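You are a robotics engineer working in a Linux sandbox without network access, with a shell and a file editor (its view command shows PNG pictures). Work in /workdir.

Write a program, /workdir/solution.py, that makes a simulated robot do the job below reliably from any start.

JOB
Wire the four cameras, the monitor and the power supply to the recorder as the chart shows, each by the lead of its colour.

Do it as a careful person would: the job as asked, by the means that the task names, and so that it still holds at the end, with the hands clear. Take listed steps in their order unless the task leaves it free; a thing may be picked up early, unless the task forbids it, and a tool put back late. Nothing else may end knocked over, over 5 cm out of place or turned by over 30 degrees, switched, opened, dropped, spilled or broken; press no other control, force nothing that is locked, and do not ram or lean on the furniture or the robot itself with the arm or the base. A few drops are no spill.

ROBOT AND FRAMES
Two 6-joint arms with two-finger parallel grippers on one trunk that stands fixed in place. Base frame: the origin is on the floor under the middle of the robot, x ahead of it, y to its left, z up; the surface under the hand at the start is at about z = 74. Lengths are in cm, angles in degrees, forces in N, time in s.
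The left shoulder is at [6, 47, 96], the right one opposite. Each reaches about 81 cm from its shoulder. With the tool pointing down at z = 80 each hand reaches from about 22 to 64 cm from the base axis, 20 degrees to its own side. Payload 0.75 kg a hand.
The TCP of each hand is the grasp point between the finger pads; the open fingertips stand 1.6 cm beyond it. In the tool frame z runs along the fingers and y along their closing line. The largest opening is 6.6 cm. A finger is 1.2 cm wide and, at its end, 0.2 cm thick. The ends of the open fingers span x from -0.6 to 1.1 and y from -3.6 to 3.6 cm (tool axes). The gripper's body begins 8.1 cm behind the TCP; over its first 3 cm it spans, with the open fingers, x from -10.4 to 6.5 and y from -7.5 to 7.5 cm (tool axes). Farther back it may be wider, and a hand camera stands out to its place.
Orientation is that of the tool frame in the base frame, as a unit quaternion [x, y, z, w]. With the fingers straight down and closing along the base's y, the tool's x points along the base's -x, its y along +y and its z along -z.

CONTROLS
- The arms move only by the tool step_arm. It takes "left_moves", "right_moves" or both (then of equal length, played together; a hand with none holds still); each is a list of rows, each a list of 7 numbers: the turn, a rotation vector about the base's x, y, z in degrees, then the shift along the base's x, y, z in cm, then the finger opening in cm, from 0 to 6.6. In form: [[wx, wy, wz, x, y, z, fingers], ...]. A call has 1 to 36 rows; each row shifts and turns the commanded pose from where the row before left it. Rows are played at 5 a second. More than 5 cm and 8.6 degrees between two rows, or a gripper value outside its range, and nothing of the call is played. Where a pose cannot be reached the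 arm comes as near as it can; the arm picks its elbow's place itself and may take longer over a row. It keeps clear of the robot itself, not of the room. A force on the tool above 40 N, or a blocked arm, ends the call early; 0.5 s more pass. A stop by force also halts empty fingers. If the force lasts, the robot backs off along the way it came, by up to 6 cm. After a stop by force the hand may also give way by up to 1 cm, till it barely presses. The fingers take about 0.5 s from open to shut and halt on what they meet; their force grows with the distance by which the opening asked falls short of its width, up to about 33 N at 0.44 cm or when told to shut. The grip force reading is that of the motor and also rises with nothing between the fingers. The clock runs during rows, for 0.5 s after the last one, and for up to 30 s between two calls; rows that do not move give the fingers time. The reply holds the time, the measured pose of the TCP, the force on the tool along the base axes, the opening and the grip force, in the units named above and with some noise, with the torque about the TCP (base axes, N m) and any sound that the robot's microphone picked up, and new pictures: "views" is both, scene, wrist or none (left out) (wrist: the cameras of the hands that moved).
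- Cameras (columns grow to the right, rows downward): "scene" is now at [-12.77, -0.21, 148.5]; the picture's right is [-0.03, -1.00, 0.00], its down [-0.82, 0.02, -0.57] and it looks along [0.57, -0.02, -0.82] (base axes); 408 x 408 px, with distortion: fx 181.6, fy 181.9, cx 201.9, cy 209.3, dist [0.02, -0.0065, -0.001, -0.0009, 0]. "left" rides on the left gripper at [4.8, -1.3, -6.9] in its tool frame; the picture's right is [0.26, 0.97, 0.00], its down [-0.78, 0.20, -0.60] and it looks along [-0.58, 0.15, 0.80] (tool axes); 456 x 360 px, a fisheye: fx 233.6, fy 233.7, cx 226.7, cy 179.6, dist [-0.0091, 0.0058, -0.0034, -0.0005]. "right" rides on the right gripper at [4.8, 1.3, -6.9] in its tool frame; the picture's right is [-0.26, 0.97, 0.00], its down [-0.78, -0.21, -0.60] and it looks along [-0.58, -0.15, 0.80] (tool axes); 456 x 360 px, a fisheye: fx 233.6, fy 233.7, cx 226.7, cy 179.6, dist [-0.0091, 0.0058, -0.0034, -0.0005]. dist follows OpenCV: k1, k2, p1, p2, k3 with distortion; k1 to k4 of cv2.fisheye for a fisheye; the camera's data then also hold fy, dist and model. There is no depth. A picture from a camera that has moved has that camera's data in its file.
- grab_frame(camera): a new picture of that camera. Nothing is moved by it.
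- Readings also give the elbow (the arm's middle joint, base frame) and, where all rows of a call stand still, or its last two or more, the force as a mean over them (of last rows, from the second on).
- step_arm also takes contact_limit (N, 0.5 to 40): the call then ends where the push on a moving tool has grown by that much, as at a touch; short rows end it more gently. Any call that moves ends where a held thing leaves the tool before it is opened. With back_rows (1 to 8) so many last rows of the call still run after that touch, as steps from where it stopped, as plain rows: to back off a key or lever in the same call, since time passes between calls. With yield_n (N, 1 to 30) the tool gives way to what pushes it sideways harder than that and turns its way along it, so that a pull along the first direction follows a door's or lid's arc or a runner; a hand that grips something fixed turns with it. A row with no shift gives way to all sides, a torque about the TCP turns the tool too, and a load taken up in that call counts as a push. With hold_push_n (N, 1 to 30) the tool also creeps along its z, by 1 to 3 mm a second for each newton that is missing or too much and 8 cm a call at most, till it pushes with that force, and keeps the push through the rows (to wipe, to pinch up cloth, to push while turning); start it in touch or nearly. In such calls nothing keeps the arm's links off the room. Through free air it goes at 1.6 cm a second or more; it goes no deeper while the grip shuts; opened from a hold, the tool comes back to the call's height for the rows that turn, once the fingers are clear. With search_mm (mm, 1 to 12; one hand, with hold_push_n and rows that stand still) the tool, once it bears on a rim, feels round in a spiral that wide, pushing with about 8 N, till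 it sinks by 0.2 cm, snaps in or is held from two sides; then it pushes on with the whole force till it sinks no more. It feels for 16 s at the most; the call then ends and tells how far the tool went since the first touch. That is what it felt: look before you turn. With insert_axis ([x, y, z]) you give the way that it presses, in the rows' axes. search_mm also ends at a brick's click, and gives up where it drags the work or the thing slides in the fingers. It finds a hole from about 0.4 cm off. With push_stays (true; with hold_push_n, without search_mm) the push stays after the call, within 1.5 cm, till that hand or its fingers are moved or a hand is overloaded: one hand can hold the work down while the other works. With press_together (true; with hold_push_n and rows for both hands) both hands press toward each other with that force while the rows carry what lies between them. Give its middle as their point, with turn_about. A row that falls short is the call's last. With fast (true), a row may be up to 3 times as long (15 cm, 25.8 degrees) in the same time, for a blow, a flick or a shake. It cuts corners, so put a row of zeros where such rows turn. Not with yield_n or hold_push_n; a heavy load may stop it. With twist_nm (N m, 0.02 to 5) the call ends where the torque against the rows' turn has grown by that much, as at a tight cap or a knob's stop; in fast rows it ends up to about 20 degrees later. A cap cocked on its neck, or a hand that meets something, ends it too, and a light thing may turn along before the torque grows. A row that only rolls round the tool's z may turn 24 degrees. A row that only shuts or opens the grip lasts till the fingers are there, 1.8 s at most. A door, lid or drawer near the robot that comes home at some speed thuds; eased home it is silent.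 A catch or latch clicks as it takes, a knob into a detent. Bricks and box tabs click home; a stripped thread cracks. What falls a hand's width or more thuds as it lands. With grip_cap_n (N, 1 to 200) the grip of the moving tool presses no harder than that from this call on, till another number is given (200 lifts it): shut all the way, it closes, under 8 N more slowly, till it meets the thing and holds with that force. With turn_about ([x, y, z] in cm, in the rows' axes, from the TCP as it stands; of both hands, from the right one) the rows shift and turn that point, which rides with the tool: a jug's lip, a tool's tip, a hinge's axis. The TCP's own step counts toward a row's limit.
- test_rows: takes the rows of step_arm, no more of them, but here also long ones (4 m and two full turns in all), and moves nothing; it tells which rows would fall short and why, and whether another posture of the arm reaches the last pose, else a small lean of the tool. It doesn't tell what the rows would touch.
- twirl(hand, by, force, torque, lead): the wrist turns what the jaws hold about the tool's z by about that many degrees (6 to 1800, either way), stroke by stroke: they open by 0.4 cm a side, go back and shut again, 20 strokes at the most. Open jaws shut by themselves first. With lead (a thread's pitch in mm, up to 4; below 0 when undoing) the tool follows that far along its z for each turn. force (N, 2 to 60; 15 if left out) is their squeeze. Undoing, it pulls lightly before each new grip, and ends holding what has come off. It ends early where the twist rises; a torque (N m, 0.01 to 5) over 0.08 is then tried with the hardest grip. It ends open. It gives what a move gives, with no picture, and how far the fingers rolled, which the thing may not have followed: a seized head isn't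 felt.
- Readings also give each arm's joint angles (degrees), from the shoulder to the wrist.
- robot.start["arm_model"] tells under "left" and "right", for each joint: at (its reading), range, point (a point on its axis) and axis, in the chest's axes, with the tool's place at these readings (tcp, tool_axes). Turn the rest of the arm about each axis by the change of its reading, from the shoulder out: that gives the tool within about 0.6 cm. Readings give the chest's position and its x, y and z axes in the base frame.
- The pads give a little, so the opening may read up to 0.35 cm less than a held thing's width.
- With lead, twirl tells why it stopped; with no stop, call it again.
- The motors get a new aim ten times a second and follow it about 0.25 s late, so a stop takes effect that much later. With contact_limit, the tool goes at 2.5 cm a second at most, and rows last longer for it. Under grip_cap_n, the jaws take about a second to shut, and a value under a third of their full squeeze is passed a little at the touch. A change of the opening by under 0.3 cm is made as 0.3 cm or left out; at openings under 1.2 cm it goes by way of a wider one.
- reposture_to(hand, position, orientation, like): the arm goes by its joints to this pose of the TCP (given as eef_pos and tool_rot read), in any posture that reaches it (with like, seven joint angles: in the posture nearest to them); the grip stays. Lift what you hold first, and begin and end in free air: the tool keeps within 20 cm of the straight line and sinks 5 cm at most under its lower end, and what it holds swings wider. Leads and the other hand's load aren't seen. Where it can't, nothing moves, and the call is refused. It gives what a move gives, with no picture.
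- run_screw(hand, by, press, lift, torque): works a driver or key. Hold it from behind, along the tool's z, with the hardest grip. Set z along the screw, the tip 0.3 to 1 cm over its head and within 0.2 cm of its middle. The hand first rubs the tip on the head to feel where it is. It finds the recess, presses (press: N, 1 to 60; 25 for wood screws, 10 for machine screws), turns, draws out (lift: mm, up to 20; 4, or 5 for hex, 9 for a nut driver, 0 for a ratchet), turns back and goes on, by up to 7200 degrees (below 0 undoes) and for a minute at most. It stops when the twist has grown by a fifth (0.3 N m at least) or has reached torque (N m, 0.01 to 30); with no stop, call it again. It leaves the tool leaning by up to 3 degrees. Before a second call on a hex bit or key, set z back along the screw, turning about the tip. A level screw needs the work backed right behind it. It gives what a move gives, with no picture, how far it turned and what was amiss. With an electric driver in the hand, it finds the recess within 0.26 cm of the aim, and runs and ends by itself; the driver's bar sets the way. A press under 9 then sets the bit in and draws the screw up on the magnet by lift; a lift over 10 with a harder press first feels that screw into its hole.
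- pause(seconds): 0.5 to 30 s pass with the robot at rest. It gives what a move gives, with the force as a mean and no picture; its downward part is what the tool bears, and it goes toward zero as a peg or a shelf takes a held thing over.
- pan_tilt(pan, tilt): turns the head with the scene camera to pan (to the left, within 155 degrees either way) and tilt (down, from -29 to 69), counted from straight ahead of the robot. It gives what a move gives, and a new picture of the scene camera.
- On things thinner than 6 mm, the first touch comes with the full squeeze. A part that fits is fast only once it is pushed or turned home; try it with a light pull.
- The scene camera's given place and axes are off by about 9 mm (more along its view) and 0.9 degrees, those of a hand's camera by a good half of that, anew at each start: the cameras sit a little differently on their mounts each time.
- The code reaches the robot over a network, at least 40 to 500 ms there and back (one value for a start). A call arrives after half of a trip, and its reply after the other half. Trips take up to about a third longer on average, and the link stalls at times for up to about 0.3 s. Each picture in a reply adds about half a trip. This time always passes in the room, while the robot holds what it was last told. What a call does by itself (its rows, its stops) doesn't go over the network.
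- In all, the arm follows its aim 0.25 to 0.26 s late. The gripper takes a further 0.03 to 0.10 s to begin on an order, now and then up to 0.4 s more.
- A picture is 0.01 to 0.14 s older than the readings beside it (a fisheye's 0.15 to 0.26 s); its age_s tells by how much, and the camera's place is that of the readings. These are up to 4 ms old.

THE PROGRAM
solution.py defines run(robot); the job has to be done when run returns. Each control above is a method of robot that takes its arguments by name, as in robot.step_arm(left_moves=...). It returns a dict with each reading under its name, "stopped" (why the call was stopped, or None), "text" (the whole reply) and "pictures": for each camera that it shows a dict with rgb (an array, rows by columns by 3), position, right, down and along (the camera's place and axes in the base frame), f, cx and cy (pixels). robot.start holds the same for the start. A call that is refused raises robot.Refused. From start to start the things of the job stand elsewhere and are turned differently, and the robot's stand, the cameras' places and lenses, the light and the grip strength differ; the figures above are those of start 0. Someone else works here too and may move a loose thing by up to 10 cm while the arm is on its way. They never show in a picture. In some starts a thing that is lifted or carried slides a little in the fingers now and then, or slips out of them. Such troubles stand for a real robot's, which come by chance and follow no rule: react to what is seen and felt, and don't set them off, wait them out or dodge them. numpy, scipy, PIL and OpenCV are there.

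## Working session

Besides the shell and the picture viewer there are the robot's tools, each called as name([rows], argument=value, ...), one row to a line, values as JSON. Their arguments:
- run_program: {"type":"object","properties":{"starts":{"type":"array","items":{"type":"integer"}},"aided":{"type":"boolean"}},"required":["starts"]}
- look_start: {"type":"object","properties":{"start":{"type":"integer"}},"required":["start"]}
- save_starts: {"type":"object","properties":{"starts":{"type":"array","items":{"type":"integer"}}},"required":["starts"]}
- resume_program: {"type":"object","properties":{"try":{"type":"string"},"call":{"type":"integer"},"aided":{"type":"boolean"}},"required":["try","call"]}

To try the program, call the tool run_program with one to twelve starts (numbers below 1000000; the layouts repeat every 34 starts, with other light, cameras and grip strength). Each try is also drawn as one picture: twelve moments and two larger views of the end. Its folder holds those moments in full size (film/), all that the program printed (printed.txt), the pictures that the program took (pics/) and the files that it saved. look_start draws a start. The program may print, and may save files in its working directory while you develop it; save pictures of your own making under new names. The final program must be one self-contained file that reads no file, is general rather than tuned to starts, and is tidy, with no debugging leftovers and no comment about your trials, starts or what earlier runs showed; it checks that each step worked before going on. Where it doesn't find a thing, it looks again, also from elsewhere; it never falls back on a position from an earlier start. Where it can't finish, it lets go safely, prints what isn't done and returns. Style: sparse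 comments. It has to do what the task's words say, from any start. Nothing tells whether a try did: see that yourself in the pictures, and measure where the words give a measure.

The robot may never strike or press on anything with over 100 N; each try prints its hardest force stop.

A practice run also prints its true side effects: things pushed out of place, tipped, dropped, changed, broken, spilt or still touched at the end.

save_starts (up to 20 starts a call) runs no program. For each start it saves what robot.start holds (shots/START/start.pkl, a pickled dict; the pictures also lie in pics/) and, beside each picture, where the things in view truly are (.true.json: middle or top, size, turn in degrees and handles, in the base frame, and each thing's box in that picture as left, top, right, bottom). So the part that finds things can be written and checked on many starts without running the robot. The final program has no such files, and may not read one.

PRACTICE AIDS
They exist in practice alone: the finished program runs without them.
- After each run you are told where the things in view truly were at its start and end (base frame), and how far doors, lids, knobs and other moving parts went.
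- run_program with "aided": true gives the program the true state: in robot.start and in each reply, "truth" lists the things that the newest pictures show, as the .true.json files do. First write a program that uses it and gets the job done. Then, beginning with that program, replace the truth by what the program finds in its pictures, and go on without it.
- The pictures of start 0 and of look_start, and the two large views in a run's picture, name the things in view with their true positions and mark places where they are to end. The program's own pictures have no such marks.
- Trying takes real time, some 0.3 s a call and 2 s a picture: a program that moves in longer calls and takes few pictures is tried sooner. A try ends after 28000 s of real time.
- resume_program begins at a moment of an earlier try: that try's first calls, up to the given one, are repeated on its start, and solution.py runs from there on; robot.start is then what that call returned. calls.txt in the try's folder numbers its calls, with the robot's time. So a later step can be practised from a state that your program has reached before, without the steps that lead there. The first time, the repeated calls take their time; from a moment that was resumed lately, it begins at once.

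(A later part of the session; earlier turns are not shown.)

```bash
cd /workdir && cat src/7_job.py
```

```text
# ---------------------------------------------------------------- the job

WIRING = {'green': ('CAM B', 'CH 1'), 'red': ('CAM A', 'CH 2'), 'blue': ('CAM D', 'CH 3'), 'yellow': ('CAM C', 'CH 4'),
          'black': ('supply', '48 V'), 'white': ('monitor', 'VIDEO')}
STIFFNESS = np.array([1.2, 4.5, 4.5, .65, .9, .4])
# force, and the yaw and rise by which the plug is rocked
PUSHES = ((8, 0, 0), (14, 0, 0), (19, 0, 0), (22, 0, 3), (24, -3, 0), (26, 3, 0), (28, 0, -3), (32, 0, 4), (36, -3, 1), (40, 3, 1))
TIME_LIMIT = 3000


class Held:
    """A plug in a hand; H is its pose in the tool's frame."""

    def __init__(self, arm, colour, G):
        self.arm, self.colour, self.shape, self.width = arm, colour, SHAPES[KINDS[colour]], arm.width
        self.aim = arm.read
        H = inv(arm.tool) @ G
        ahead = H[:3, 0] * (1, 0, 1) / norm(H[::2, 0])
        self.H = pose(H[:3, 3] * (1, 0, 1), np.c_[ahead, (0, 1, 0), np.cross(ahead, (0, 1, 0))])
        # A grip wider than the boot holds it askew.
        skew = np.degrees(max(0, arm.width - self.shape.boot[1] - .02) / self.shape.boot[2]) * 1.5
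        self.H = self.H @ facing(roll=np.clip(wrap(angles(inv(self.H) @ H)[2], 180), -skew, skew))

    @property
    def pose(self):
        return self.arm.tool @ self.H

    @property
    def gone(self):
        return self.arm.width < self.width - .35

    @property
    def tip(self):
        return mapped(self.pose, (self.shape.reach, 0, 0))

    def check(self):
        if self.gone:
            raise Trouble('the %s plug slipped out' % self.colour)

    def carry(self, *targets, **options):
        self.arm.move(*(T @ inv(self.H) for T in targets), **options)
        self.aim = self.arm.read
        self.check()

    def refit(self, trust=1.):
        """Looks how the plug sits in the fingers. Gives how far its tip is from where it was taken to be; None if unclear."""
        view, tip = self.arm.look(), self.tip
        seen, shows = gripped_sighting(view, self.colour, self.pose, trust)
        if shows > 4 and (seen.filled > .3 or self.colour == 'white' and seen.spilt < .35):
            self.H = inv(self.arm.tool) @ seen.T
            return norm(self.tip - tip)

    def fit_for(self, port, seated):
        """Whether it is held well enough to be pushed home."""
        x, _, z = mapped(inv(self.H), (.4, 0, 1.53))
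        T = home_pose(port) @ inv(self.H)
        return -1.2 < x < .8 and z < .2 and clearance(T, self.width + 1, seated) > .05 and self.arm.strain(T) < 4.5

    def joints(self, tip, force=0., sway=0., rock=(0, 0)):
        """Joint aims for the tip at a point, pushing along the ports' axis: the joints are soft, so their give is added."""
        arm, calibration = self.arm, self.arm.rig.calibration
        plug = facing(tip, *rock) @ pose((-self.shape.reach, 0, 0))
        wrist = pose((0, 0, -WRIST), turn((-np.degrees(sway / WRIST), 0, 0))) @ pose((0, 0, WRIST))
        q = calibration.joints(arm.name, nudged(plug @ inv(self.H) @ wrist, -arm.bias), arm.q)
        if q is None:
            raise Trouble('the %s hand cannot reach' % arm.name)
        push = force * calibration.parts(arm.name)[0][:3, 0]
        tool, J = arm.chain.forward(q, True)
        lever = tool[:3, :3] @ self.H[:3, 3] / 100
        return q + (J[:3].T @ push * 1.8 / np.pi + J[3:].T @ np.cross(lever, push)) / STIFFNESS

    def steer(self, route):
        """Plays joint aims from the last aim on, which in contact is not where the arm stands."""
        stopped = self.arm.play(self.arm.rows(route, 0, self.aim))['stopped']
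        self.aim = self.arm.read if stopped else self.arm.chain.forward(route[-1])
        self.check()
        return not stopped

    def enter(self, port):
        """Rests the tip on the face above the port and slides it down, swaying, till it drops into the hole."""
        y = PORTS[port][1]
        spot = np.array([0, y, PORT_Z + .6])
        self.steer([self.joints(spot - (back, 0, 0), force) for back, force in ((1, 0), (.6, 0), (.3, 0), (0, 1), (0, 3), (0, 3), (0, 3))])
        # Swaying frees the joints' friction, and the tip then creeps away from the shoulder.
        self.H = self.H @ pose((min(0, .05 - self.tip[0]), 0, 0))
        face, spot = self.tip[0], spot + (spot - self.tip) * (0, 1, 1) + (.1, .4 * self.arm.side, -.15)
        middle, drop = 0, .15
        for _ in range(9):
            if self.tip[0] > face + .2 or self.tip[2] < PORT_Z - .45:
                break
            self.steer([self.joints(spot - (0, 0, drop * i / 9), 3, middle + .6 * np.sin(i * np.pi / 3)) for i in range(1, 10)])
            miss = self.tip[1] - y - .1
            spot, middle = spot - (0, 0, drop), np.clip(middle - .8 * miss, -.8, .8)
            drop = .18 if abs(miss) < .4 and self.tip[0] < face + .1 else .05
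        return self.tip[0] > face + .15

    def push_home(self):
        """Pushes harder and harder, rocking the plug a little, until it snaps in. Gives whether it did."""
        # The hole's lead-in has pivoted the plug between the fingers by as much as the hand is off in height.
        self.H = self.H @ facing(rise=np.clip(np.degrees((PORT_Z - self.tip[2]) / self.shape.reach), -3, 4))
        rig, trim, start = self.arm.rig, 0, self.tip
        snaps, lift = rig.snaps, .8 * ramp(self.arm.q[2], 100, 125)
        for force, *rock in PUSHES:
            if self.steer([self.joints(self.tip + (0, 0, lift), force * share, 0, rock) + trim for share in (.8, 1, 1, 1)]):
                trim = trim + .6 * (self.joints(self.tip, 0, 0, rock) - self.arm.q)
            lift = np.clip(lift + 2 * (PORT_Z + .08 - self.tip[2]), -.6, 1.4)
            if rig.snaps > snaps or norm((self.tip - start)[1:]) > .6 or self.tip[0] > self.shape.tip[0] + .4:
                break
        self.steer([self.joints(self.tip, force, 0, rock) for force in (9, 9, 3, 3)])
        return rig.snaps > snaps

    def draw_out(self):
        for force in (8, 14, 19, 24, 29):
            if self.tip[0] > -.2 and self.tip[2] > PORT_Z - 1:
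                self.steer([self.joints(self.tip - (.6, 0, 0), -force * share) for share in (.8, 1, 1, .5, 0)])

    def inside(self, port):
        return self.tip[0] > .1 and norm(self.tip[1:] - (PORTS[port][1], PORT_Z)) < .7


class Job:
    def __init__(self, rig, wiring):
        self.rig, self.wiring, self.planner = rig, wiring, Planner(rig.arms, wiring)
        self.seated, self.plans = self.planner.seated, self.planner.plans
        self.active, self.view, self.sighted, self.on_side = None, None, None, False
        self.expected, self.order = {}, list(wiring)
        self.entered = {}  # the ports in which a plug was left, and whether it snapped

    def use(self, arm):
        """Only one hand is over the table at a time."""
        if self.active not in (None, arm):
            self.rig.park(self.active)
        self.active = arm

    def look_from(self, places, grip=6.6):
        """A view from the easiest of the (cost, arm, pose) places."""
        _, arm, T = min(places, key=lambda p: p[0] + p[1].strain(p[2]) + 1.5 * (p[1] is not self.active))
        self.use(arm)
        arm.go(arm.raised(), T, grip=grip, within=2, rest=2)
        self.view = arm.look()
        return self.view

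    # ---- finding plugs

    def survey(self, x, y):
        """Looks down on the table near x, y and brings the plans up to date."""
        x, y = np.clip(x - 3, -20, -10), np.clip(y, -26, 26)
        view = self.look_from([(shift / 5, arm, hand_pose((x, y + arm.side * shift, 17), 0, -10))
                               for arm in self.rig.arms for shift in (0, 5, 10, 15)])
        plans, seen = plan_view(view)
        for colour, plan in self.plans.items():
            plan[seen] = plans[colour][seen]
        return view, plans

    def side(self, colour, port):
        """1 for the left one of a lead's two ports, -1 for the right one."""
        return np.sign(PORTS[port][1] - np.mean([PORTS[p][1] for p in self.wiring[colour]]))

    def fitness(self, colour, port, G):
        """Above zero for a plug that is the lead's right end for the port."""
        if self.planner.anchors(colour):
            return norm(G[:3, 3] - self.planner.anchors(colour)[0]) - 5
        return self.side(colour, port) * (G[1, 3] + 20 * G[1, 0])

    def likeliest(self, colour, port):
        """Where the plans show the plug for the port, or None."""
        fitness = lambda G: self.fitness(colour, port, G)
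        return max((G for G in boot_candidates(self.plans[colour], colour) if fitness(G) > 0), key=fitness, default=None)

    def find(self, colour, port):
        """The loose plug for the port, freshly seen, or None; and the port. Of a lead that hangs off the table either end will do."""
        known, fitness = self.likeliest(colour, port), lambda G: self.fitness(colour, port, G)
        x, y = self.expected.pop(colour, (-14, 20 * self.side(colour, port)) if known is None else known[:2, 3])
        places = [(x, y)] + sorted(itertools.product((-7, -18), (-25, -9, 9, 25)), key=lambda p: abs(p[1] - y) - abs(p[0] - x) / 2)
        checks, others = 3, []
        while places:
            place = places.pop(0)
            view, plans = self.survey(*place)
            plugs = loose_plugs(view, colour, plans[colour])
            found = [seen for seen in plugs if fitness(seen.T) > 0]
            others += [seen for seen in plugs if fitness(seen.T) <= 0 and seen.score > .8]
            if found:
                seen = max(found, key=lambda seen: fitness(seen.T) + 100 * seen.score)
                if seen.score > .82 or norm(seen.T[:2, 3] - place) < 4 or not checks:
                    return seen.T, port
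                places.insert(0, seen.T[:2, 3])
                checks -= 1
        if others and (self.planner.hangs(colour) or self.endangered(colour)):
            return max(others, key=lambda seen: seen.score).T, next(p for p in self.wiring[colour] if p != port)
        return None, port

    def inspect(self, colour, port):
        """The pose of the plug that is in the port, or None."""
        home, y = home_pose(port), PORTS[port][1]
        for shift, x, z in ((None, 0, 0), (0, -6, 8), (2.5, -4, 9), (-2.5, -8, 7)):
            if shift is not None:
                self.look_from([(abs(pitch - 22) / 20, arm, hand_pose((x, y + shift, z), 0, pitch))
                                for arm in self.rig.arms for pitch in (10, 22, 34)])
            elif self.view is None or norm(self.view.T[:3, 3] - home[:3, 3]) > 19:
                continue
            seen = best_sighting(self.view, colour, [home, shifted(home, (-.6, 0, 0))], (.22, .08, .08, 1.5, 2, 2))
            if seen.plausible and seen.match > .65 and (shift is not None or self.is_home(seen.T, port)):
                return seen.T

    def is_home(self, G, port):
        return G is not None and home_pose(port)[0, 3] - G[0, 3] < .3

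    # ---- handling

    def take(self, grasp, G, correct):
        """Comes down on G in steps, correcting it from each look, and shuts the fingers."""
        arm, via = grasp.arm, [shifted(grasp.tool(G), (0, 0, TRAVEL_Z - max(G[2, 3], 1)))]
        self.use(arm)
        self.view = None
        for height in (5, 1.8):
            arm.go(*via, shifted(grasp.tool(G), (0, 0, height)), grip=max(grasp.opening, grasp.width + 1.6), rest=2, within=.6)
            G, via = correct(arm.look(), G), []
            if clearance(grasp.tool(G), grasp.opening, self.seated) < -.1 or arm.strain(grasp.tool(G), grasp.opening) == np.inf:
                raise Trouble('there is no room for the hand')
        self.sighted = None
        if arm.grip - grasp.opening > .35:
            arm.set_grip(grasp.opening)
        arm.go(grasp.tool(G), stride=.6, within=.17, tries=2)
        arm.set_grip(0)
        return G

    def spot_plug(self, colour, view, G):
        seen = loose_sighting(view, colour, G)
        near = [seen] if seen.score > .6 else loose_plugs(view, colour, plan_view(view)[0][colour])
        self.sighted = next((seen.T for seen in near if norm(seen.T[:2, 3] - G[:2, 3]) < 3 and seen.T[:3, 0] @ G[:3, 0] > .8), None)
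        if self.sighted is None:
            raise Trouble('the %s plug is not where it seemed to be' % colour)
        return self.sighted

    def spot_cord(self, colour, view, C):
        plan = plan_view(view)[0][colour] * (norm(GRID - C[:3, 3], axis=2) < 5)
        near = [(along_sight(view, P[:3, 3], .3), angles(P)[0]) for P in cord_points(plan, .5)]
        p, yaw = min(near, key=lambda n: norm(n[0] - C[:3, 3]), default=(np.full(3, np.inf), 0))
        if norm(p - C[:3, 3]) > 2:
            raise Trouble('the %s lead is not where it seemed to be' % colour)
        return facing(p, angles(C)[0] + wrap(yaw - angles(C)[0], 180))

    def pick(self, colour, G, grasp):
        def correct(view, G):
            G = self.spot_plug(colour, view, G)
            options = [(skew + .3 * (lean != grasp.lean), lean) for skew, lean in leans_for(colour, rolled(G, colour, 9))]
            grasp.lean, = cheapest(options, lambda _, lean: (grasp.effort(G, self.seated, lean), [lean]), 9) or [grasp.lean]
            return G

        _, width, height = SHAPES[KINDS[colour]].boot
        G = self.take(grasp, G, correct)
        if abs(grasp.arm.width - width) > .16:
            self.on_side = abs(grasp.arm.width - height) < .08
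            raise Trouble('the grip on the %s plug is %.2f cm wide' % (colour, grasp.arm.width))
        return Held(grasp.arm, colour, G)

    def let_go(self, arm, opening):
        arm.set_grip(opening)
        T = arm.tool
        arm.go(shifted(T, (0, 0, 2.5)), shifted(T, (-2 * (T[0, 3] > -6), 0, max(3, TRAVEL_Z - 1 - T[2, 3]))), within=2, stride=2)

    def overhang(self, colour):
        """The places where a cord reaches the table's edge."""
        beyond = lambda P: (P[:, 0] < -5) & ~on_table(P, 1.1)
        return [C for C in cord_points(self.plans[colour], 1.1) if beyond(mapped(C, [(-1.5, 0, 0), (1.5, 0, 0)])).any()]

    def endangered(self, colour):
        return not self.planner.anchors(colour) and bool(self.overhang(colour))

    def cord_end(self, colour, port):
        """Where a lead whose plug is not in sight leaves the table or ends, facing outwards."""
        points = cord_points(self.plans[colour])
        if not points:
            raise Trouble('the %s lead is not in sight' % colour)
        C = max(self.overhang(colour) or points, key=lambda C: self.fitness(colour, port, pose(C[:3, 3])))
        nearby = np.mean([P[:3, 3] for P in points if norm(P[:3, 3] - C[:3, 3]) < 12], 0)
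        return C @ facing(yaw=180 * ((C[:3, 3] - nearby) @ C[:3, 0] < 0))

    def shift(self, colour, G, port):
        """Takes the lead at or behind its plug and lays the plug down flat in a free place. Without G it pulls the cord's end in."""
        seen, planner = G is not None, self.planner
        G = G if seen else self.cord_end(colour, port)
        plan = planner.relocation(colour, G, port, 90 if self.on_side else rolled(G, colour, 20) * seen, seen)
        if plan is None:
            raise Trouble('no hand can take the %s lead to a free place' % colour)
        grasp, C, spot, lean, target = plan
        arm = grasp.arm
        planner.failed.append(grasp.kind)
        planner.failed_places.append(mapped(C, (grasp.slide, 0, 0))[:2])
        self.take(grasp, C, lambda view, P: (self.spot_plug if C is G else self.spot_cord)(colour, view, P))
        if not .08 < arm.width < grasp.width + .35:
            raise Trouble('the grip on the %s lead is %.2f cm wide' % (colour, arm.width))
        planner.failed.pop()
        planner.rolls += [np.sign(lean - grasp.lean)] * self.on_side
        self.plans[colour][:], self.expected[colour], self.on_side = 0, spot[:2, 3], False
        way = (target - arm.tool)[:3, 3] * (1, 1, 0)
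        way *= min(1, 2 / (norm(way) + 1e-6))
        arm.move(shifted(arm.tool, way + (0, 0, .6)), shifted(arm.tool, way + (0, 0, 3)), shifted(target, (0, 0, 3)), stride=1.5)
        arm.move(shifted(target, (0, 0, .4)), stride=1.5)
        self.let_go(arm, grasp.width + 1.65)

    def lift(self, held):
        """A pose above the plug, a little towards its cord and clear of the devices."""
        T = held.pose @ pose((-1, 0, 0))
        if T[0, 3] > -4 and T[2, 3] > 2.8:
            return shifted(T, (-3, 0, 0))
        return pose((min(T[0, 3], max(T[0, 3] - 2, -6)), T[1, 3], 6.5), T[:3, :3])

    def lay(self, held, port):
        """Puts a plug down before the port; farther back its stiff cord would push other leads off the table."""
        arm, y = held.arm, PORTS[port][1]
        reached = lambda S: arm.strain(S @ inv(held.H)) < 5 and clearance(S @ inv(held.H), 3, self.seated) > 0
        spots = self.planner.free_spots(held.colour, port, (-8, y), np.sign(y) * np.array([0, 30]) * (1 if abs(y) > 10 else -1))
        spot = next((S for S in spots if reached(S) and all(abs(S[1, 3] - PORTS[p][1]) > 2.5 or S[0, 3] < -13 for p in self.seated)), None)
        if spot is not None:
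            self.expected[held.colour] = spot[:2, 3]
            held.carry(shifted(spot, (0, 0, 5)), stride=2)
            tips = mapped(spot @ inv(held.H), finger_points(held.width))[:, 2].min()
            held.carry(shifted(spot, (0, 0, .3 - min(tips, 0))), stride=2)
        self.let_go(arm, held.width + 1.5)

    def offer(self, held, port):
        """Brings the tip into the port's hole. The plug is first measured farther back, where only the table shows behind it."""
        before = shifted(port_pose(port, 1.8), (0, 0, 1))
        back = facing(port_pose(port, 7)[:3, 3] + (0, 0, 2), rise=np.clip(18 - angles(inv(held.H) @ DOWN)[1], -15, 0))
        held.carry(self.lift(held), shifted(back, (0, 0, 1.5)), back, stride=2, rest=2)
        for _ in range(4):
            if held.refit() is None or not held.fit_for(port, self.seated):
                raise Trouble('the %s plug sits badly in the fingers' % held.colour)
            held.carry(before, stride=1.5, rest=2)
            if (held.refit(2.5) or 0) < .5 and norm(gap(held.pose, before) * (1, 1, .5, .1, .1, .1)) < 1.3:
                if held.enter(port):
                    return
                held.steer([held.joints(held.tip - (way, 0, 0)) for way in (1, 2, 2.5)])
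            held.carry(back, stride=1.5, rest=2)
        raise Trouble('the %s plug does not go into %s' % (held.colour, port))

    def plug_in(self, held, port, stuck):
        """Only a snap shows that a plug is home. Without one it is drawn out and tried anew."""
        home = False
        if stuck:
            held.refit()
            home = held.push_home()
        for _ in range(3):
            if home:
                break
            held.draw_out()
            if held.inside(port):
                break
            self.entered.pop(port, None)
            self.offer(held, port)
            self.entered[port] = False
            home = held.push_home()
        self.entered[port] = home
        if home:
            self.seated.add(port)
        elif not held.inside(port):
            del self.entered[port]
            raise Trouble('the %s plug missed %s' % (held.colour, port))
        self.let_go(held.arm, held.width + 1.1)

    def expect_other_end(self, colour, G, port):
        """Notes where the lead's other end will be once this one is in its port."""
        others = [P[:2, 3] for P in boot_candidates(self.plans[colour], colour) if norm(P[:2, 3] - G[:2, 3]) > 15]
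        other = others[0] if others else (G @ pose((-CORD_LENGTH, 0, 0)))[:2, 3]
        way = other - port_pose(port, 4)[:2, 3]
        self.expected[colour] = other - way * max(0, 1 - (CORD_LENGTH - 2) / norm(way))

    def advance(self, colour, port, misses):
        """Takes one plug to the port, or at least to a better place."""
        G = self.inspect(colour, port) if port in self.entered else None
        if self.is_home(G, port) and self.entered[port]:
            return self.seated.add(port)
        stuck, close, self.sighted = G is not None, self.sighted, None
        if not stuck:
            G, port = (close, port) if close is not None and self.fitness(colour, port, close) > 0 else self.find(colour, port)
        easy = G is not None and not self.on_side and misses < 2
        grasp = self.planner.direct(colour, G, port, 9 + 20 * stuck) if easy or stuck else None
        if grasp is None:
            return self.shift(colour, G, port)
        self.planner.failed.append(grasp.kind)
        held = self.pick(colour, G, grasp)
        self.expect_other_end(colour, G, port)
        self.plans[colour][:] = 0
        try:
            self.plug_in(held, port, stuck)
        except Trouble:
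            self.expected[colour] = held.pose[:2, 3]
            if not held.gone and not held.inside(port):
                self.lay(held, port)
            raise

    def recover(self):
        """Opens a hand that is down on the table or at a port and lifts it; frees an arm that found no way."""
        arm = self.active
        with reported():
            if arm.grip == 0 or arm.tool[2, 3] < 8:
                self.let_go(arm, max(arm.width + 1, 2.4) if arm.grip == 0 else arm.grip)
        with reported():
            if arm.cornered:
                arm.unwind()

    def attempt(self, step, *arguments):
        """Gives whether the step worked. If not, the hand lets go and comes clear."""
        with reported():
            step(*arguments)
            return True
        self.recover()
        return False

    def forget_misses(self):
        self.planner.failed, self.planner.failed_places, self.planner.rolls = [], [], []
        self.sighted, self.on_side = None, False

    def connect(self, colour, port):
        self.forget_misses()
        misses = 0
        for _ in range(8):
            if port in self.seated or self.rig.time > TIME_LIMIT:
                return
            if self.attempt(self.advance, colour, port, misses):
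                misses = 0
            elif misses and not cord_points(self.plans[colour]) and colour not in self.expected:
                return
            else:
                misses = (misses + 1) % 4

    def check(self, colour, port):
        if not self.is_home(self.inspect(colour, port), port):
            self.seated.remove(port)

    def prepare(self):
        for arm in self.rig.arms[::-1]:
            self.rig.park(arm)
        for arm in self.rig.arms:
            self.use(arm)
            self.rig.calibrate(arm)
            self.survey(-12, 20 * arm.side)
        nearness = lambda colour: max((C[0, 3] for C in cord_points(self.plans[colour])), default=-30)
        self.order = sorted(self.wiring, key=nearness, reverse=True)

    def secure(self, waiting):
        """A loose lead that reaches over the table's edge could slide off: it gets its turn next, and is pulled in if mostly on top."""
        for y in (18 * self.active.side, -18 * self.active.side):
            self.survey(-17, y)
        self.forget_misses()
        for _, colour in itertools.product(range(2), waiting):
            if self.endangered(colour):
                self.order.sort(key=lambda c: c != colour)
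                if not self.planner.hangs(colour):
                    x, y = self.overhang(colour)[0][:2, 3]
                    self.attempt(self.shift, colour, None, min(self.wiring[colour], key=lambda port: abs(PORTS[port][1] - y)))
                    self.expected.pop(colour, None)
                    self.survey(x, y)

    def choose(self, waiting):
        """Of the waiting leads, each given with its next port, the first whose lifting won't drag a loose one off the table."""
        colours = [colour for colour in self.order if colour in waiting]
        loose, risks = [colour for colour in colours if not self.planner.anchors(colour)], {}
        for colour in colours:
            G = self.likeliest(colour, waiting[colour])
            risks[colour] = {other: self.planner.upset(colour, G, other) for other in loose if other != colour}
        chosen = min(colours, key=lambda c: (sum(risks[c].values()), c != colours[0], -risks[colours[0]].get(c, 0)))
        self.order.sort(key=lambda c: c != chosen)
        return chosen

    def work(self):
        colours = {port: colour for colour, ports in self.wiring.items() for port in ports}
        for _ in range(3):
            left = [port for port in colours if port not in self.seated]
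            while left and self.rig.time < TIME_LIMIT:
                waiting = {colours[port]: port for port in left[::-1]}
                self.attempt(self.secure, waiting)
                colour = self.choose(waiting)
                self.connect(colour, waiting[colour])
                left = [port for port in left if port != waiting[colour] and port not in self.seated]
            for port in sorted(self.seated, key=lambda port: -self.active.side * PORTS[port][1]):
                self.attempt(self.check, colours[port], port)
            if len(self.seated) == len(PORTS):
                break


def run(robot):
    job = None
    with reported():
        job = Job(Rig(robot), WIRING)
        job.prepare()
        job.work()
    if job and job.active:
        job.recover()
        for _ in range(2):
            if job.attempt(job.rig.park, job.active, 6.6):
                break
    missing = [port for port in PORTS if not job or port not in job.seated]
    print('not connected: ' + ', '.join(missing) if missing else 'all twelve plugs are home')
```

```bash
cd /workdir && cat src/6_plan.py tools/dbg.py && cat tools/tr.sh
```

```text
# ---------------------------------------------------------------- planning grasps

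DEVICES = [((0, -36, -1), (40, 36, DEVICE_TOP)), ((8.5, -27.5, 0), (40, -13, 12.7)), ((8.5, 13, 0), (40, 27.5, 12.7))]
PITCHES = (12, 20, 28, 35)
LEANS = (0, 6, -6, 12, -12, 19, -19, 26, -26, 33, -33)
RELEASE_LEANS = LEANS + (43, -43, 52, -52)
CORD_LENGTH, CORD_WIDTH, NECK = 40, .55, -2.6


def port_pose(port, back=0.):
    """Pose of a plug whose tip is that far before the port."""
    kind, y = PORTS[port]
    return pose((-SHAPES[kind].reach - back, y, PORT_Z))


def home_pose(port):
    return port_pose(port, -SHAPES[PORTS[port][0]].tip[0])


def clearance(T, opening, seated):
    """Least distance of a hand at T from the devices and the seated plugs, and of its body from the leads on the table."""
    body = mapped(T, BODY)
    P = np.vstack([mapped(T, finger_points(opening)), body])
    blocks = DEVICES + [((-4, PORTS[p][1] - .9, 0), (0, PORTS[p][1] + .9, PORT_Z + .6)) for p in seated]
    return min(body[:, 2].min() - 1.8, *(np.maximum(low - P, P - high).max(1).min() for low, high in blocks))


def levelled(T):
    """A loose plug's pose without its roll, and flat on the table unless it plainly lies on something."""
    yaw, rise, _ = angles(T)
    if T[2, 3] < .85 and abs(rise) < 8:
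        return facing((*T[:2, 3], min(T[2, 3], .57) if T[2, 3] < .35 else .57), yaw)
    return facing((*T[:2, 3], max(T[2, 3], .57)), yaw, rise)


def rolled(T, colour, least):
    """How far a plug is rolled from lying flat. Pictures don't tell a small roll, nor a nearly square plug on its side."""
    roll = wrap(angles(T)[2], 90 if KINDS[colour] == 'power' else 180)
    return roll if least < abs(roll) and (abs(roll) < 56 or KINDS[colour] == 'video') else 0


def leans_for(colour, roll):
    """Leans with which a plug can be gripped, and their cost. The broad video plug doesn't right itself in the grip."""
    leans = [lean for lean in LEANS if abs(lean - roll) <= 12 or lean == np.clip(roll, -33, 33)]
    return [(abs(lean - roll) / (4 if KINDS[colour] == 'video' else 10), lean) for lean in leans]


class Grasp:
    """A way to take a thing that lies at G: lean tips the hand sideways, flip turns it about, slide moves it to the tip."""

    def __init__(self, arm, pitch, lean=0, flip=0, slide=0., width=1.3, gape=1.3, depth=.6):
        self.arm, self.pitch, self.lean, self.flip, self.slide = arm, pitch, lean, flip, slide
        self.width, self.opening, self.depth = width, width + gape, depth
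        self.kind = (arm.name, pitch, flip)

    def tool(self, G, lean=None):
        lean = self.lean if lean is None else lean
        T = levelled(G) @ facing((self.slide, 0, 0), roll=lean) @ hand_pose((0, 0, 0), self.flip, self.pitch) @ pose((-.4, 0, -1.53))
        tips = mapped(T, finger_points(self.width)[::24])
        height = max(tips[:, 2].mean() - self.depth - abs(lean) / 150, -.1) + .22 * max(0, abs(lean) - 37)
        return shifted(T, (0, 0, height - tips[:, 2].min()))

    def effort(self, G, seated, lean=None):
        T = self.tool(G, lean)
        if clearance(T, self.opening, seated) < .35:
            return np.inf
        low = self.arm.strain(T, self.opening)
        return low if low == np.inf else max(low, self.arm.strain(shifted(T, (0, 0, 6)))) / 2


def covered(clutter, G, xs, ys):
    """The share of a patch, given in the axes of G, that other leads cover."""
    x, y = np.meshgrid(np.linspace(*xs, 8), np.linspace(*ys, 5))
    return float(plan_values(clutter, mapped(levelled(G), np.stack([x, y, 0 * x], -1))).mean())


def hindrance(clutter, G, slide, width, gape):
    """The cost of other leads lying where the fingers come down."""
    xs, near, far = (slide - .8, slide + .7), width / 2 + .15, (width + gape) / 2 + .2
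    return 6 * (covered(clutter, G, xs, (near, far)) + covered(clutter, G, xs, (-far, -near)) + covered(clutter, G, xs, (-near, near)))


def cheapest(options, complete, limit):
    """The best of the (cost, ...) options below the limit, or None. complete gives the rest of an option's cost and its result."""
    best = None
    for cost, *option in sorted(options, key=lambda option: option[0]):
        if cost < limit:
            rest, result = complete(limit - cost, *option)
            if cost + rest < limit:
                limit, best = cost + rest, result
    return best


class Planner:
    """Chooses grasps and places from what is known of the table."""

    def __init__(self, arms, wiring):
        self.arms, self.wiring, self.seated, self.strains = arms, wiring, set(), {}
        self.failed, self.failed_places, self.rolls = [], [], []
        self.plans = {colour: np.zeros(GRID.shape[:2], np.float32) for colour in wiring}

    def clutter(self, colour):
        return np.max([plan for c, plan in self.plans.items() if c != colour], 0) * (GRID[..., 0] < -.8)

    def anchors(self, colour):
        return [port_pose(port)[:3, 3] for port in self.wiring[colour] if port in self.seated]

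    def hangs(self, colour):
        """Whether a lead is loose and shows too little of its cord to be lying on the table."""
        return not self.anchors(colour) and len(cord_points(self.plans[colour])) < 10

    def upset(self, colour, G, other):
        """The risk that lifting the plug at G drags another lead near the table's front along: it lies on top or against the plug."""
        plan = self.plans[other] * (GRID[..., 0] < -12)
        on_top = overlaid(self.plans[colour], plan)
        against = 0 if G is None else hindrance(plan, G, 0, SHAPES[KINDS[colour]].boot[1], 1.3) / 6
        return on_top * (on_top > .52) + 2 * against * (against > .3)

    def takers(self, port):
        """The arms and pitches that work at the port, with their cost."""
        if port not in self.strains:
            strain = lambda arm, pitch: max(arm.strain(Grasp(arm, pitch).tool(port_pose(port, back))) for back in (-1, 5))
            self.strains[port] = [(strain(*kind), *kind) for kind in itertools.product(self.arms, PITCHES)]
        limit = max(2.3, min(s[0] for s in self.strains[port]) + .5)
        return [(2 * strain + abs(pitch - 22) / 16, arm, pitch) for strain, arm, pitch in self.strains[port] if strain < limit]

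    def direct(self, colour, G, port, limit=9):
        """A grasp with which the plug at G can go straight to the port, or None."""
        width, clutter, options = SHAPES[KINDS[colour]].boot[1], self.clutter(colour), []
        for gape, slide in itertools.product((1.3, .8), (0, -.35, .25)):
            hindered = hindrance(clutter, G, slide, width, gape)
            extra, depth = hindered + abs(slide) + .3 * (1.3 - gape), .6 if hindered > .3 or G[2, 3] > 2.5 else .9
            for (cost, arm, pitch), (skew, lean) in itertools.product(self.takers(port), leans_for(colour, rolled(G, colour, 20))):
                grasp = Grasp(arm, pitch, lean, 0, slide, width, gape, depth)
                if pitch > 15 or slide < 0:
                    options.append((cost + extra + skew + 1.5 * self.failed.count(grasp.kind), grasp))
        return cheapest(options, lambda _, grasp: (grasp.effort(G, self.seated), grasp), limit)

    def cord_holds(self, colour, G, seen):
        """The cost of each grasp on the plug at G or on the cord behind it, the grasp, and the pose that it refers to."""
        clutter, anchors = self.clutter(colour), self.anchors(colour)
        away = lambda C: norm(C[:2, 3] - G[:2, 3])
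        points = [C for C in cord_points(self.plans[colour]) if away(C) > 4 * seen and all(norm(C[:3, 3] - a) > 10 for a in anchors)]
        along = lambda C: facing((*C[:2, 3], .3), angles(G)[0] + wrap(angles(C)[0] - angles(G)[0], 180))
        holds = [(G, NECK, CORD_WIDTH, 0.), (G, 0, SHAPES[KINDS[colour]].boot[1], 3.)] * seen
        holds += [(along(C), 0, CORD_WIDTH, .5 + away(C) / 4) for C in sorted(points, key=away)[:12]]
        for (C, slide, width, cost), gape in itertools.product(holds, (1.5, .9)):
            cost += hindrance(clutter, C, slide, width, gape) * 1.5 + .6 * (1.5 - gape)
            cost += 2 * sum(norm(mapped(C, (slide, 0, 0))[:2] - place) < 1.5 for place in self.failed_places)
            cost += 12 * (slide < 0 and mapped(C, (slide, 0, 0))[0] < TABLE_FRONT + 1.2)
            pitches, leans = ((5, 20), LEANS) if width == CORD_WIDTH else ((5, 20, 35, -20), (0,))
            for arm, pitch, flip, lean in itertools.product(self.arms, pitches, (0, 180), leans):
                grasp = Grasp(arm, pitch, lean, flip, slide, width, gape)
                backwards = max(0, -np.cos(np.radians(angles(C)[0] + flip)))
                awkward = abs(lean) / 15 + abs(pitch) / 60 + flip / 360 * (C is G) + backwards
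                yield cost + awkward + self.failed.count(grasp.kind), grasp, C

    def swing(self, colour, C):
        """A place well on the table for the cord at C, and its yaw there. Pushed lengthwise a cord would only spring back."""
        ends = self.anchors(colour) or [P[:3, 3] for P in cord_points(self.plans[colour])]
        x, y, _ = max(ends, key=lambda end: norm(end - C[:3, 3]))
        across = np.sqrt(max(norm(C[:2, 3] - (x, y)) ** 2 - (x + 12) ** 2, 25))
        new = min(y + across, y - across, key=lambda new: abs(new - C[1, 3]) + 3 * max(0, abs(new) - 22))
        before, after = np.degrees(np.arctan2((C[1, 3] - y, new - y), (C[0, 3] - x, -12 - x)))
        return (-12, np.clip(new, -26, 26)), [wrap(angles(C)[0] + after - before)]

    def destinations(self, colour, G, port, seen, near):
        """Places for the plug or the cord's end at G, best first; near tells whether the grip is close to a plug."""
        yaw = angles(G)[0]
        if not seen:
            wishes = [(port, *self.swing(colour, G))]
        elif self.hangs(colour) and mapped(G, (-15, 0, 0))[0] < TABLE_FRONT:
            # It is drawn far along the table, or the part that still hangs would pull it back.
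            ends = list(zip(sorted(self.wiring[colour], key=lambda p: PORTS[p][1]), (-1, 1)))[::1 if G[1, 3] > 0 else -1]
            wishes = [(end, (-11, G[1, 3] + 26 * side), [new]) for end, side in ends for new in (60 * side, yaw)]
        else:
            wish = np.clip(G[:2, 3] + G[:2, 0] * (3 if near else -4), (-13, -26), (-10, 26))
            wishes = [(port, wish, [np.clip(yaw, -100, 100) * share for share in (1, .75)] if near else [yaw])]
        lists = [list(itertools.islice(self.free_spots(colour, *wish), 40)) for wish in wishes]
        return [S for found in lists for S in (found[:6] + found[6::3])[::len(wishes)]]

    def relocation(self, colour, G, port, roll, seen):
        """How to take the plug at G to a free place and roll it flat: grasp, its pose, the place, the lean and the tool there."""
        spots, efforts = {}, {}

        def place(limit, grasp, C):
            effort, near = grasp.effort(C, self.seated), seen and norm(C[:2, 3] - G[:2, 3]) < 7
            if effort < limit and near not in spots:
                spots[near] = self.destinations(colour, G, port, seen, near)
            askew = lambda by: max(0, abs(wrap(roll + by, 180)) - 10) / 4 + abs(by) / 60 + 5 * self.rolls.count(np.sign(by))
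            ranks = range(len(spots.get(near, ())))
            options = [(effort + askew(lean - grasp.lean) + rank / 10, lean, rank) for lean in RELEASE_LEANS for rank in ranks]
            for cost, lean, rank in sorted(option for option in options if option[0] < limit):
                P = spots[near][rank] @ inv(levelled(G)) @ C
                P[2, 3] = min(C[2, 3], .57)
                key = (grasp.kind, grasp.width, id(C), lean, rank)
                efforts[key] = efforts[key] if key in efforts else grasp.effort(P, self.seated, lean)
                if efforts[key] < 3:
                    return cost, (grasp, C, spots[near][rank], lean, grasp.tool(P, lean))
            return np.inf, None

        return cheapest(self.cord_holds(colour, G, seen), place, 35)

    def free_spots(self, colour, port, wish, yaws):
        """Clear places near the wish from which a plug can go straight to the port; best first."""
        clutter, anchors = self.clutter(colour), self.anchors(colour)
        spots = [facing((x, y, .57), yaw) for x in np.arange(-19, -6, 1.5) for y in range(-30, 31, 2) for yaw in yaws]
        spots = [S for S in spots if all(norm(S[:3, 3] - anchor) < CORD_LENGTH for anchor in anchors)]
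        spots.sort(key=lambda S: norm(S[:2, 3] - wish) + abs(wrap(angles(S)[0] - yaws[0])) / 6 + max(0, -14 - S[0, 3])
                   + 80 * covered(clutter, S, (-3, 2.8), (-1.6, 1.6)))
        takers = [Grasp(arm, pitch) for _, arm, pitch in self.takers(port)]
        for S in spots:
            flat = facing(S[:3, 3], np.clip(angles(S)[0], -100, 100))
            if any(clearance(g.tool(flat), 3, self.seated) > 1.5 and g.arm.strain(g.tool(flat)) < 1.3 for g in takers):
                yield S


import pickle, time, traceback, zlib
np.set_printoptions(precision=2, suppress=True, linewidth=190)
LOG = []; CALLS = []; TXT = []; SPY = None
def say(*a): TXT.append('%3d %4.0f ' % (SPY.n, SPY.t) + ' '.join(str(x) for x in a))
class Spy:
    def __init__(s, robot): s.r = robot; s.start = robot.start; s.Refused = robot.Refused; s.n = 0; s.t = 0; s.last = robot.start; s.truth = robot.start.get('truth'); CALLS.append(('start', {}, robot.start))
    def __getattr__(s, name):
        def call(**kw):
            rep = getattr(s.r, name)(**kw); s.n += 1; s.last = rep; s.t = rep.get('t', s.t)
            CALLS.append((name, kw, {k: v for k, v in rep.items() if k != 'pictures'}))
            t = [l for l in rep['text'].split('\n') if l.startswith(('heard', 'the right tool', 'the left tool'))]
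            if rep.get('stopped') or t: say('   .', ' | '.join(t), (rep.get('stopped') or '')[:110])
            if rep.get('truth'): s.truth = rep['truth']
            return rep
        return call
def f6(T): return np.r_[T[:3, 3], angles(T)]
def fmt(x):
    if isinstance(x, np.ndarray) and x.shape == (4, 4): return '[%.2f %.2f %.2f | %.0f %.0f %.0f]' % tuple(f6(x))
    if isinstance(x, Grasp): return '<%s p%d l%d f%d s%.1f o%.1f>' % (x.arm.name, x.pitch, x.lean, x.flip, x.slide, x.opening)
    if isinstance(x, (set, dict)) or callable(x): return ''
    if isinstance(x, Held): return 'held %.2f' % x.width
    if isinstance(x, (tuple, list)): return '(' + ' '.join(map(fmt, x)) + ')'
    if isinstance(x, np.ndarray) and x.size > 8: return '..'
    if isinstance(x, float): return '%.2f' % x
    if isinstance(x, Arm): return x.name
    return str(x)
def trace(cls, name, after=None):
    f = getattr(cls, name)
    def g(s, *a, **k):
        try: r = f(s, *a, **k)
        except Trouble as e:
            if not getattr(e, 'said', 0): say('!!', name, fmt(a), e); e.said = 1
            raise
        say(name, fmt(a), '->', after(s, r, *a) if after else fmt(r)); return r
    setattr(cls, name, g)
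_look = Arm.look
def look(s, view=None):
    v = _look(s, view); d = {k: x for k, x in v.__dict__.items() if k != 'tints'}; d['rgb'] = d['rgb'].astype(np.uint8); d['clear'] = d['clear'].astype(np.uint8); d['table'] = s.table
    v.no = len(LOG); LOG.append(dict(view=d, n=SPY.n, hand=s.name, fits=[], q=s.q, read=s.read, width=s.width, mount=s.mount, truth=SPY.truth, bench=s.rig.calibration.parts('left')[0]))
    say('  view', v.no, s.name, fmt(s.tool @ DOWN), 'edges', v.edges, 'bias', s.bias); return v
Arm.look = look
_best = best_sighting
def note_fit(view, colour, guess, sd, s, more=''):
    LOG[view.no]['fits'].append((colour, guess, sd, s.T, s.score))
    tr = ''
    c = [t for t in (SPY.truth or []) if colour in t['name'] and 'plug' in t['name']]
    if c:
        B = inv(LOG[-1]['bench']); t = min(c, key=lambda t: norm(mapped(B, t['centre']) - s.T[:3, 3])); tr = 'true %s %d %d' % (mapped(B, t['centre']).round(1), wrap(t['yaw'] + 90), t['tilt'] - 90)
    say('    fit v%d' % view.no, colour, fmt(s.T), 'score %.2f (m %.2f f %.2f s %.2f sh %.2f)' % (s.score, s.match, s.filled, s.spilt, s.shown), more, tr)
def best_sighting(view, colour, guesses, sd):
    s = _best(view, colour, guesses, sd); note_fit(view, colour, guesses[0], sd, s); return s
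for _n in ('find', 'pick', 'lay', 'plug_in', 'shift', 'inspect'): trace(Job, _n)
for _n in ('secure', 'choose'): trace(Job, _n, lambda s, r, *a: '%s order %s' % (r, ' '.join(c[:3] for c in s.order)))
_upset = Planner.upset
def upset(s, colour, G, other):
    r = _upset(s, colour, G, other)
    if r: say('    upset', colour, fmt(G), other, '%.2f' % r, 'top %.2f' % overlaid(s.plans[colour], s.plans[other] * (GRID[..., 0] < -12)))
    return r
Planner.upset = upset
trace(Job, 'take', lambda s, r, g, *a: '%s width %.2f tool %s' % (fmt(r), g.arm.width, fmt(g.arm.tool @ inv(g.tool(r)) @ levelled(r))))
for _n in ('direct', 'relocation', 'swing'): trace(Planner, _n)
trace(Held, 'fit_for', lambda s, r, *a: '%s tip %s rel %s' % (r, mapped(inv(s.H), (.4, 0, 1.53)), angles(inv(s.H) @ DOWN).round()))
TIME_LIMIT = 1900
trace(Job, 'survey', lambda s, r, *a: '')
_gs = gripped_sighting
def gripped_sighting(view, colour, P, trust):
    s, shows = _gs(view, colour, P, trust); note_fit(view, colour, P, 'held', s, 'shows %.1f' % shows); return s, shows
WAY = []; _steer = Held.steer
def steer(s, route):
    try: return _steer(s, route)
    finally: y = min((p[1] for p in PORTS.values()), key=lambda y: abs(y - s.tip[1])); WAY.append('%.2f %.2f %.2f' % tuple(s.tip - (0, y, PORT_Z)) + (' <%.0f %.0f %.0f>' % tuple(angles(s.pose)) if abs(angles(s.pose)).max() > 1.5 else '') + ('!' if SPY.last['stopped'] else ''))
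Held.steer = steer
def way(s, r, *a):
    t = '%s %s' % (r, ' | '.join(WAY)); WAY.clear(); return t
for _n in ('enter', 'push_home'): trace(Held, _n, way)
CKS = []; _advance = Job.advance
def advance(s, colour, port, misses):
    say('== advance', colour, port, misses); return _advance(s, colour, port, misses)
Job.advance = advance
_print = print
def print(*a): say('PRINT', *a)
_job = Job.__init__
def jobinit(s, *a, **k):
    global JOB; JOB = s; _job(s, *a, **k)
Job.__init__ = jobinit
_run = run
def run(robot):
    global SPY; SPY = Spy(robot); t0 = time.process_time()
    try: _run(SPY)
    except Exception: say(traceback.format_exc()); _print(traceback.format_exc()[-400:])
    finally:
        _print('seated', len(JOB.seated), 'missing', sorted(set(PORTS) - set(JOB.seated)), 'troubles', sum('!!' in l for l in TXT), 'shifts', sum(' shift (' in l for l in TXT), 'cpu %.0f' % (time.process_time() - t0))
        pickle.dump(LOG, open('log.pkl', 'wb')); pickle.dump(CALLS, open('calls.pkl', 'wb')); open('trace.txt', 'w').write('\n'.join(TXT) + '\n')
#!/bin/sh
# compact trace: tr.sh RUN [from call] [to call] [width]
awk -v a=${2:-0} -v b=${3:-9999} '$1+0>=a && $1+0<=b && $1+0>0' runs/$1/trace.txt | grep -v -E 'PRINT|  view |went since' | sed -E 's/ -?0 -?0\]/]/g; s/ 0\.57 \|/|/g; s/the commanded pose is now.*//; s/ q \[.*//; s/stopped in row//; s/the force on the tool/F/; s/ +/ /g; s/score //; s/ sh 1.00//; s/\(\w+ \[[^]]*\] ([^)]*)\) ->/(\1) ->/' | cut -c1-${4:-160}
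```

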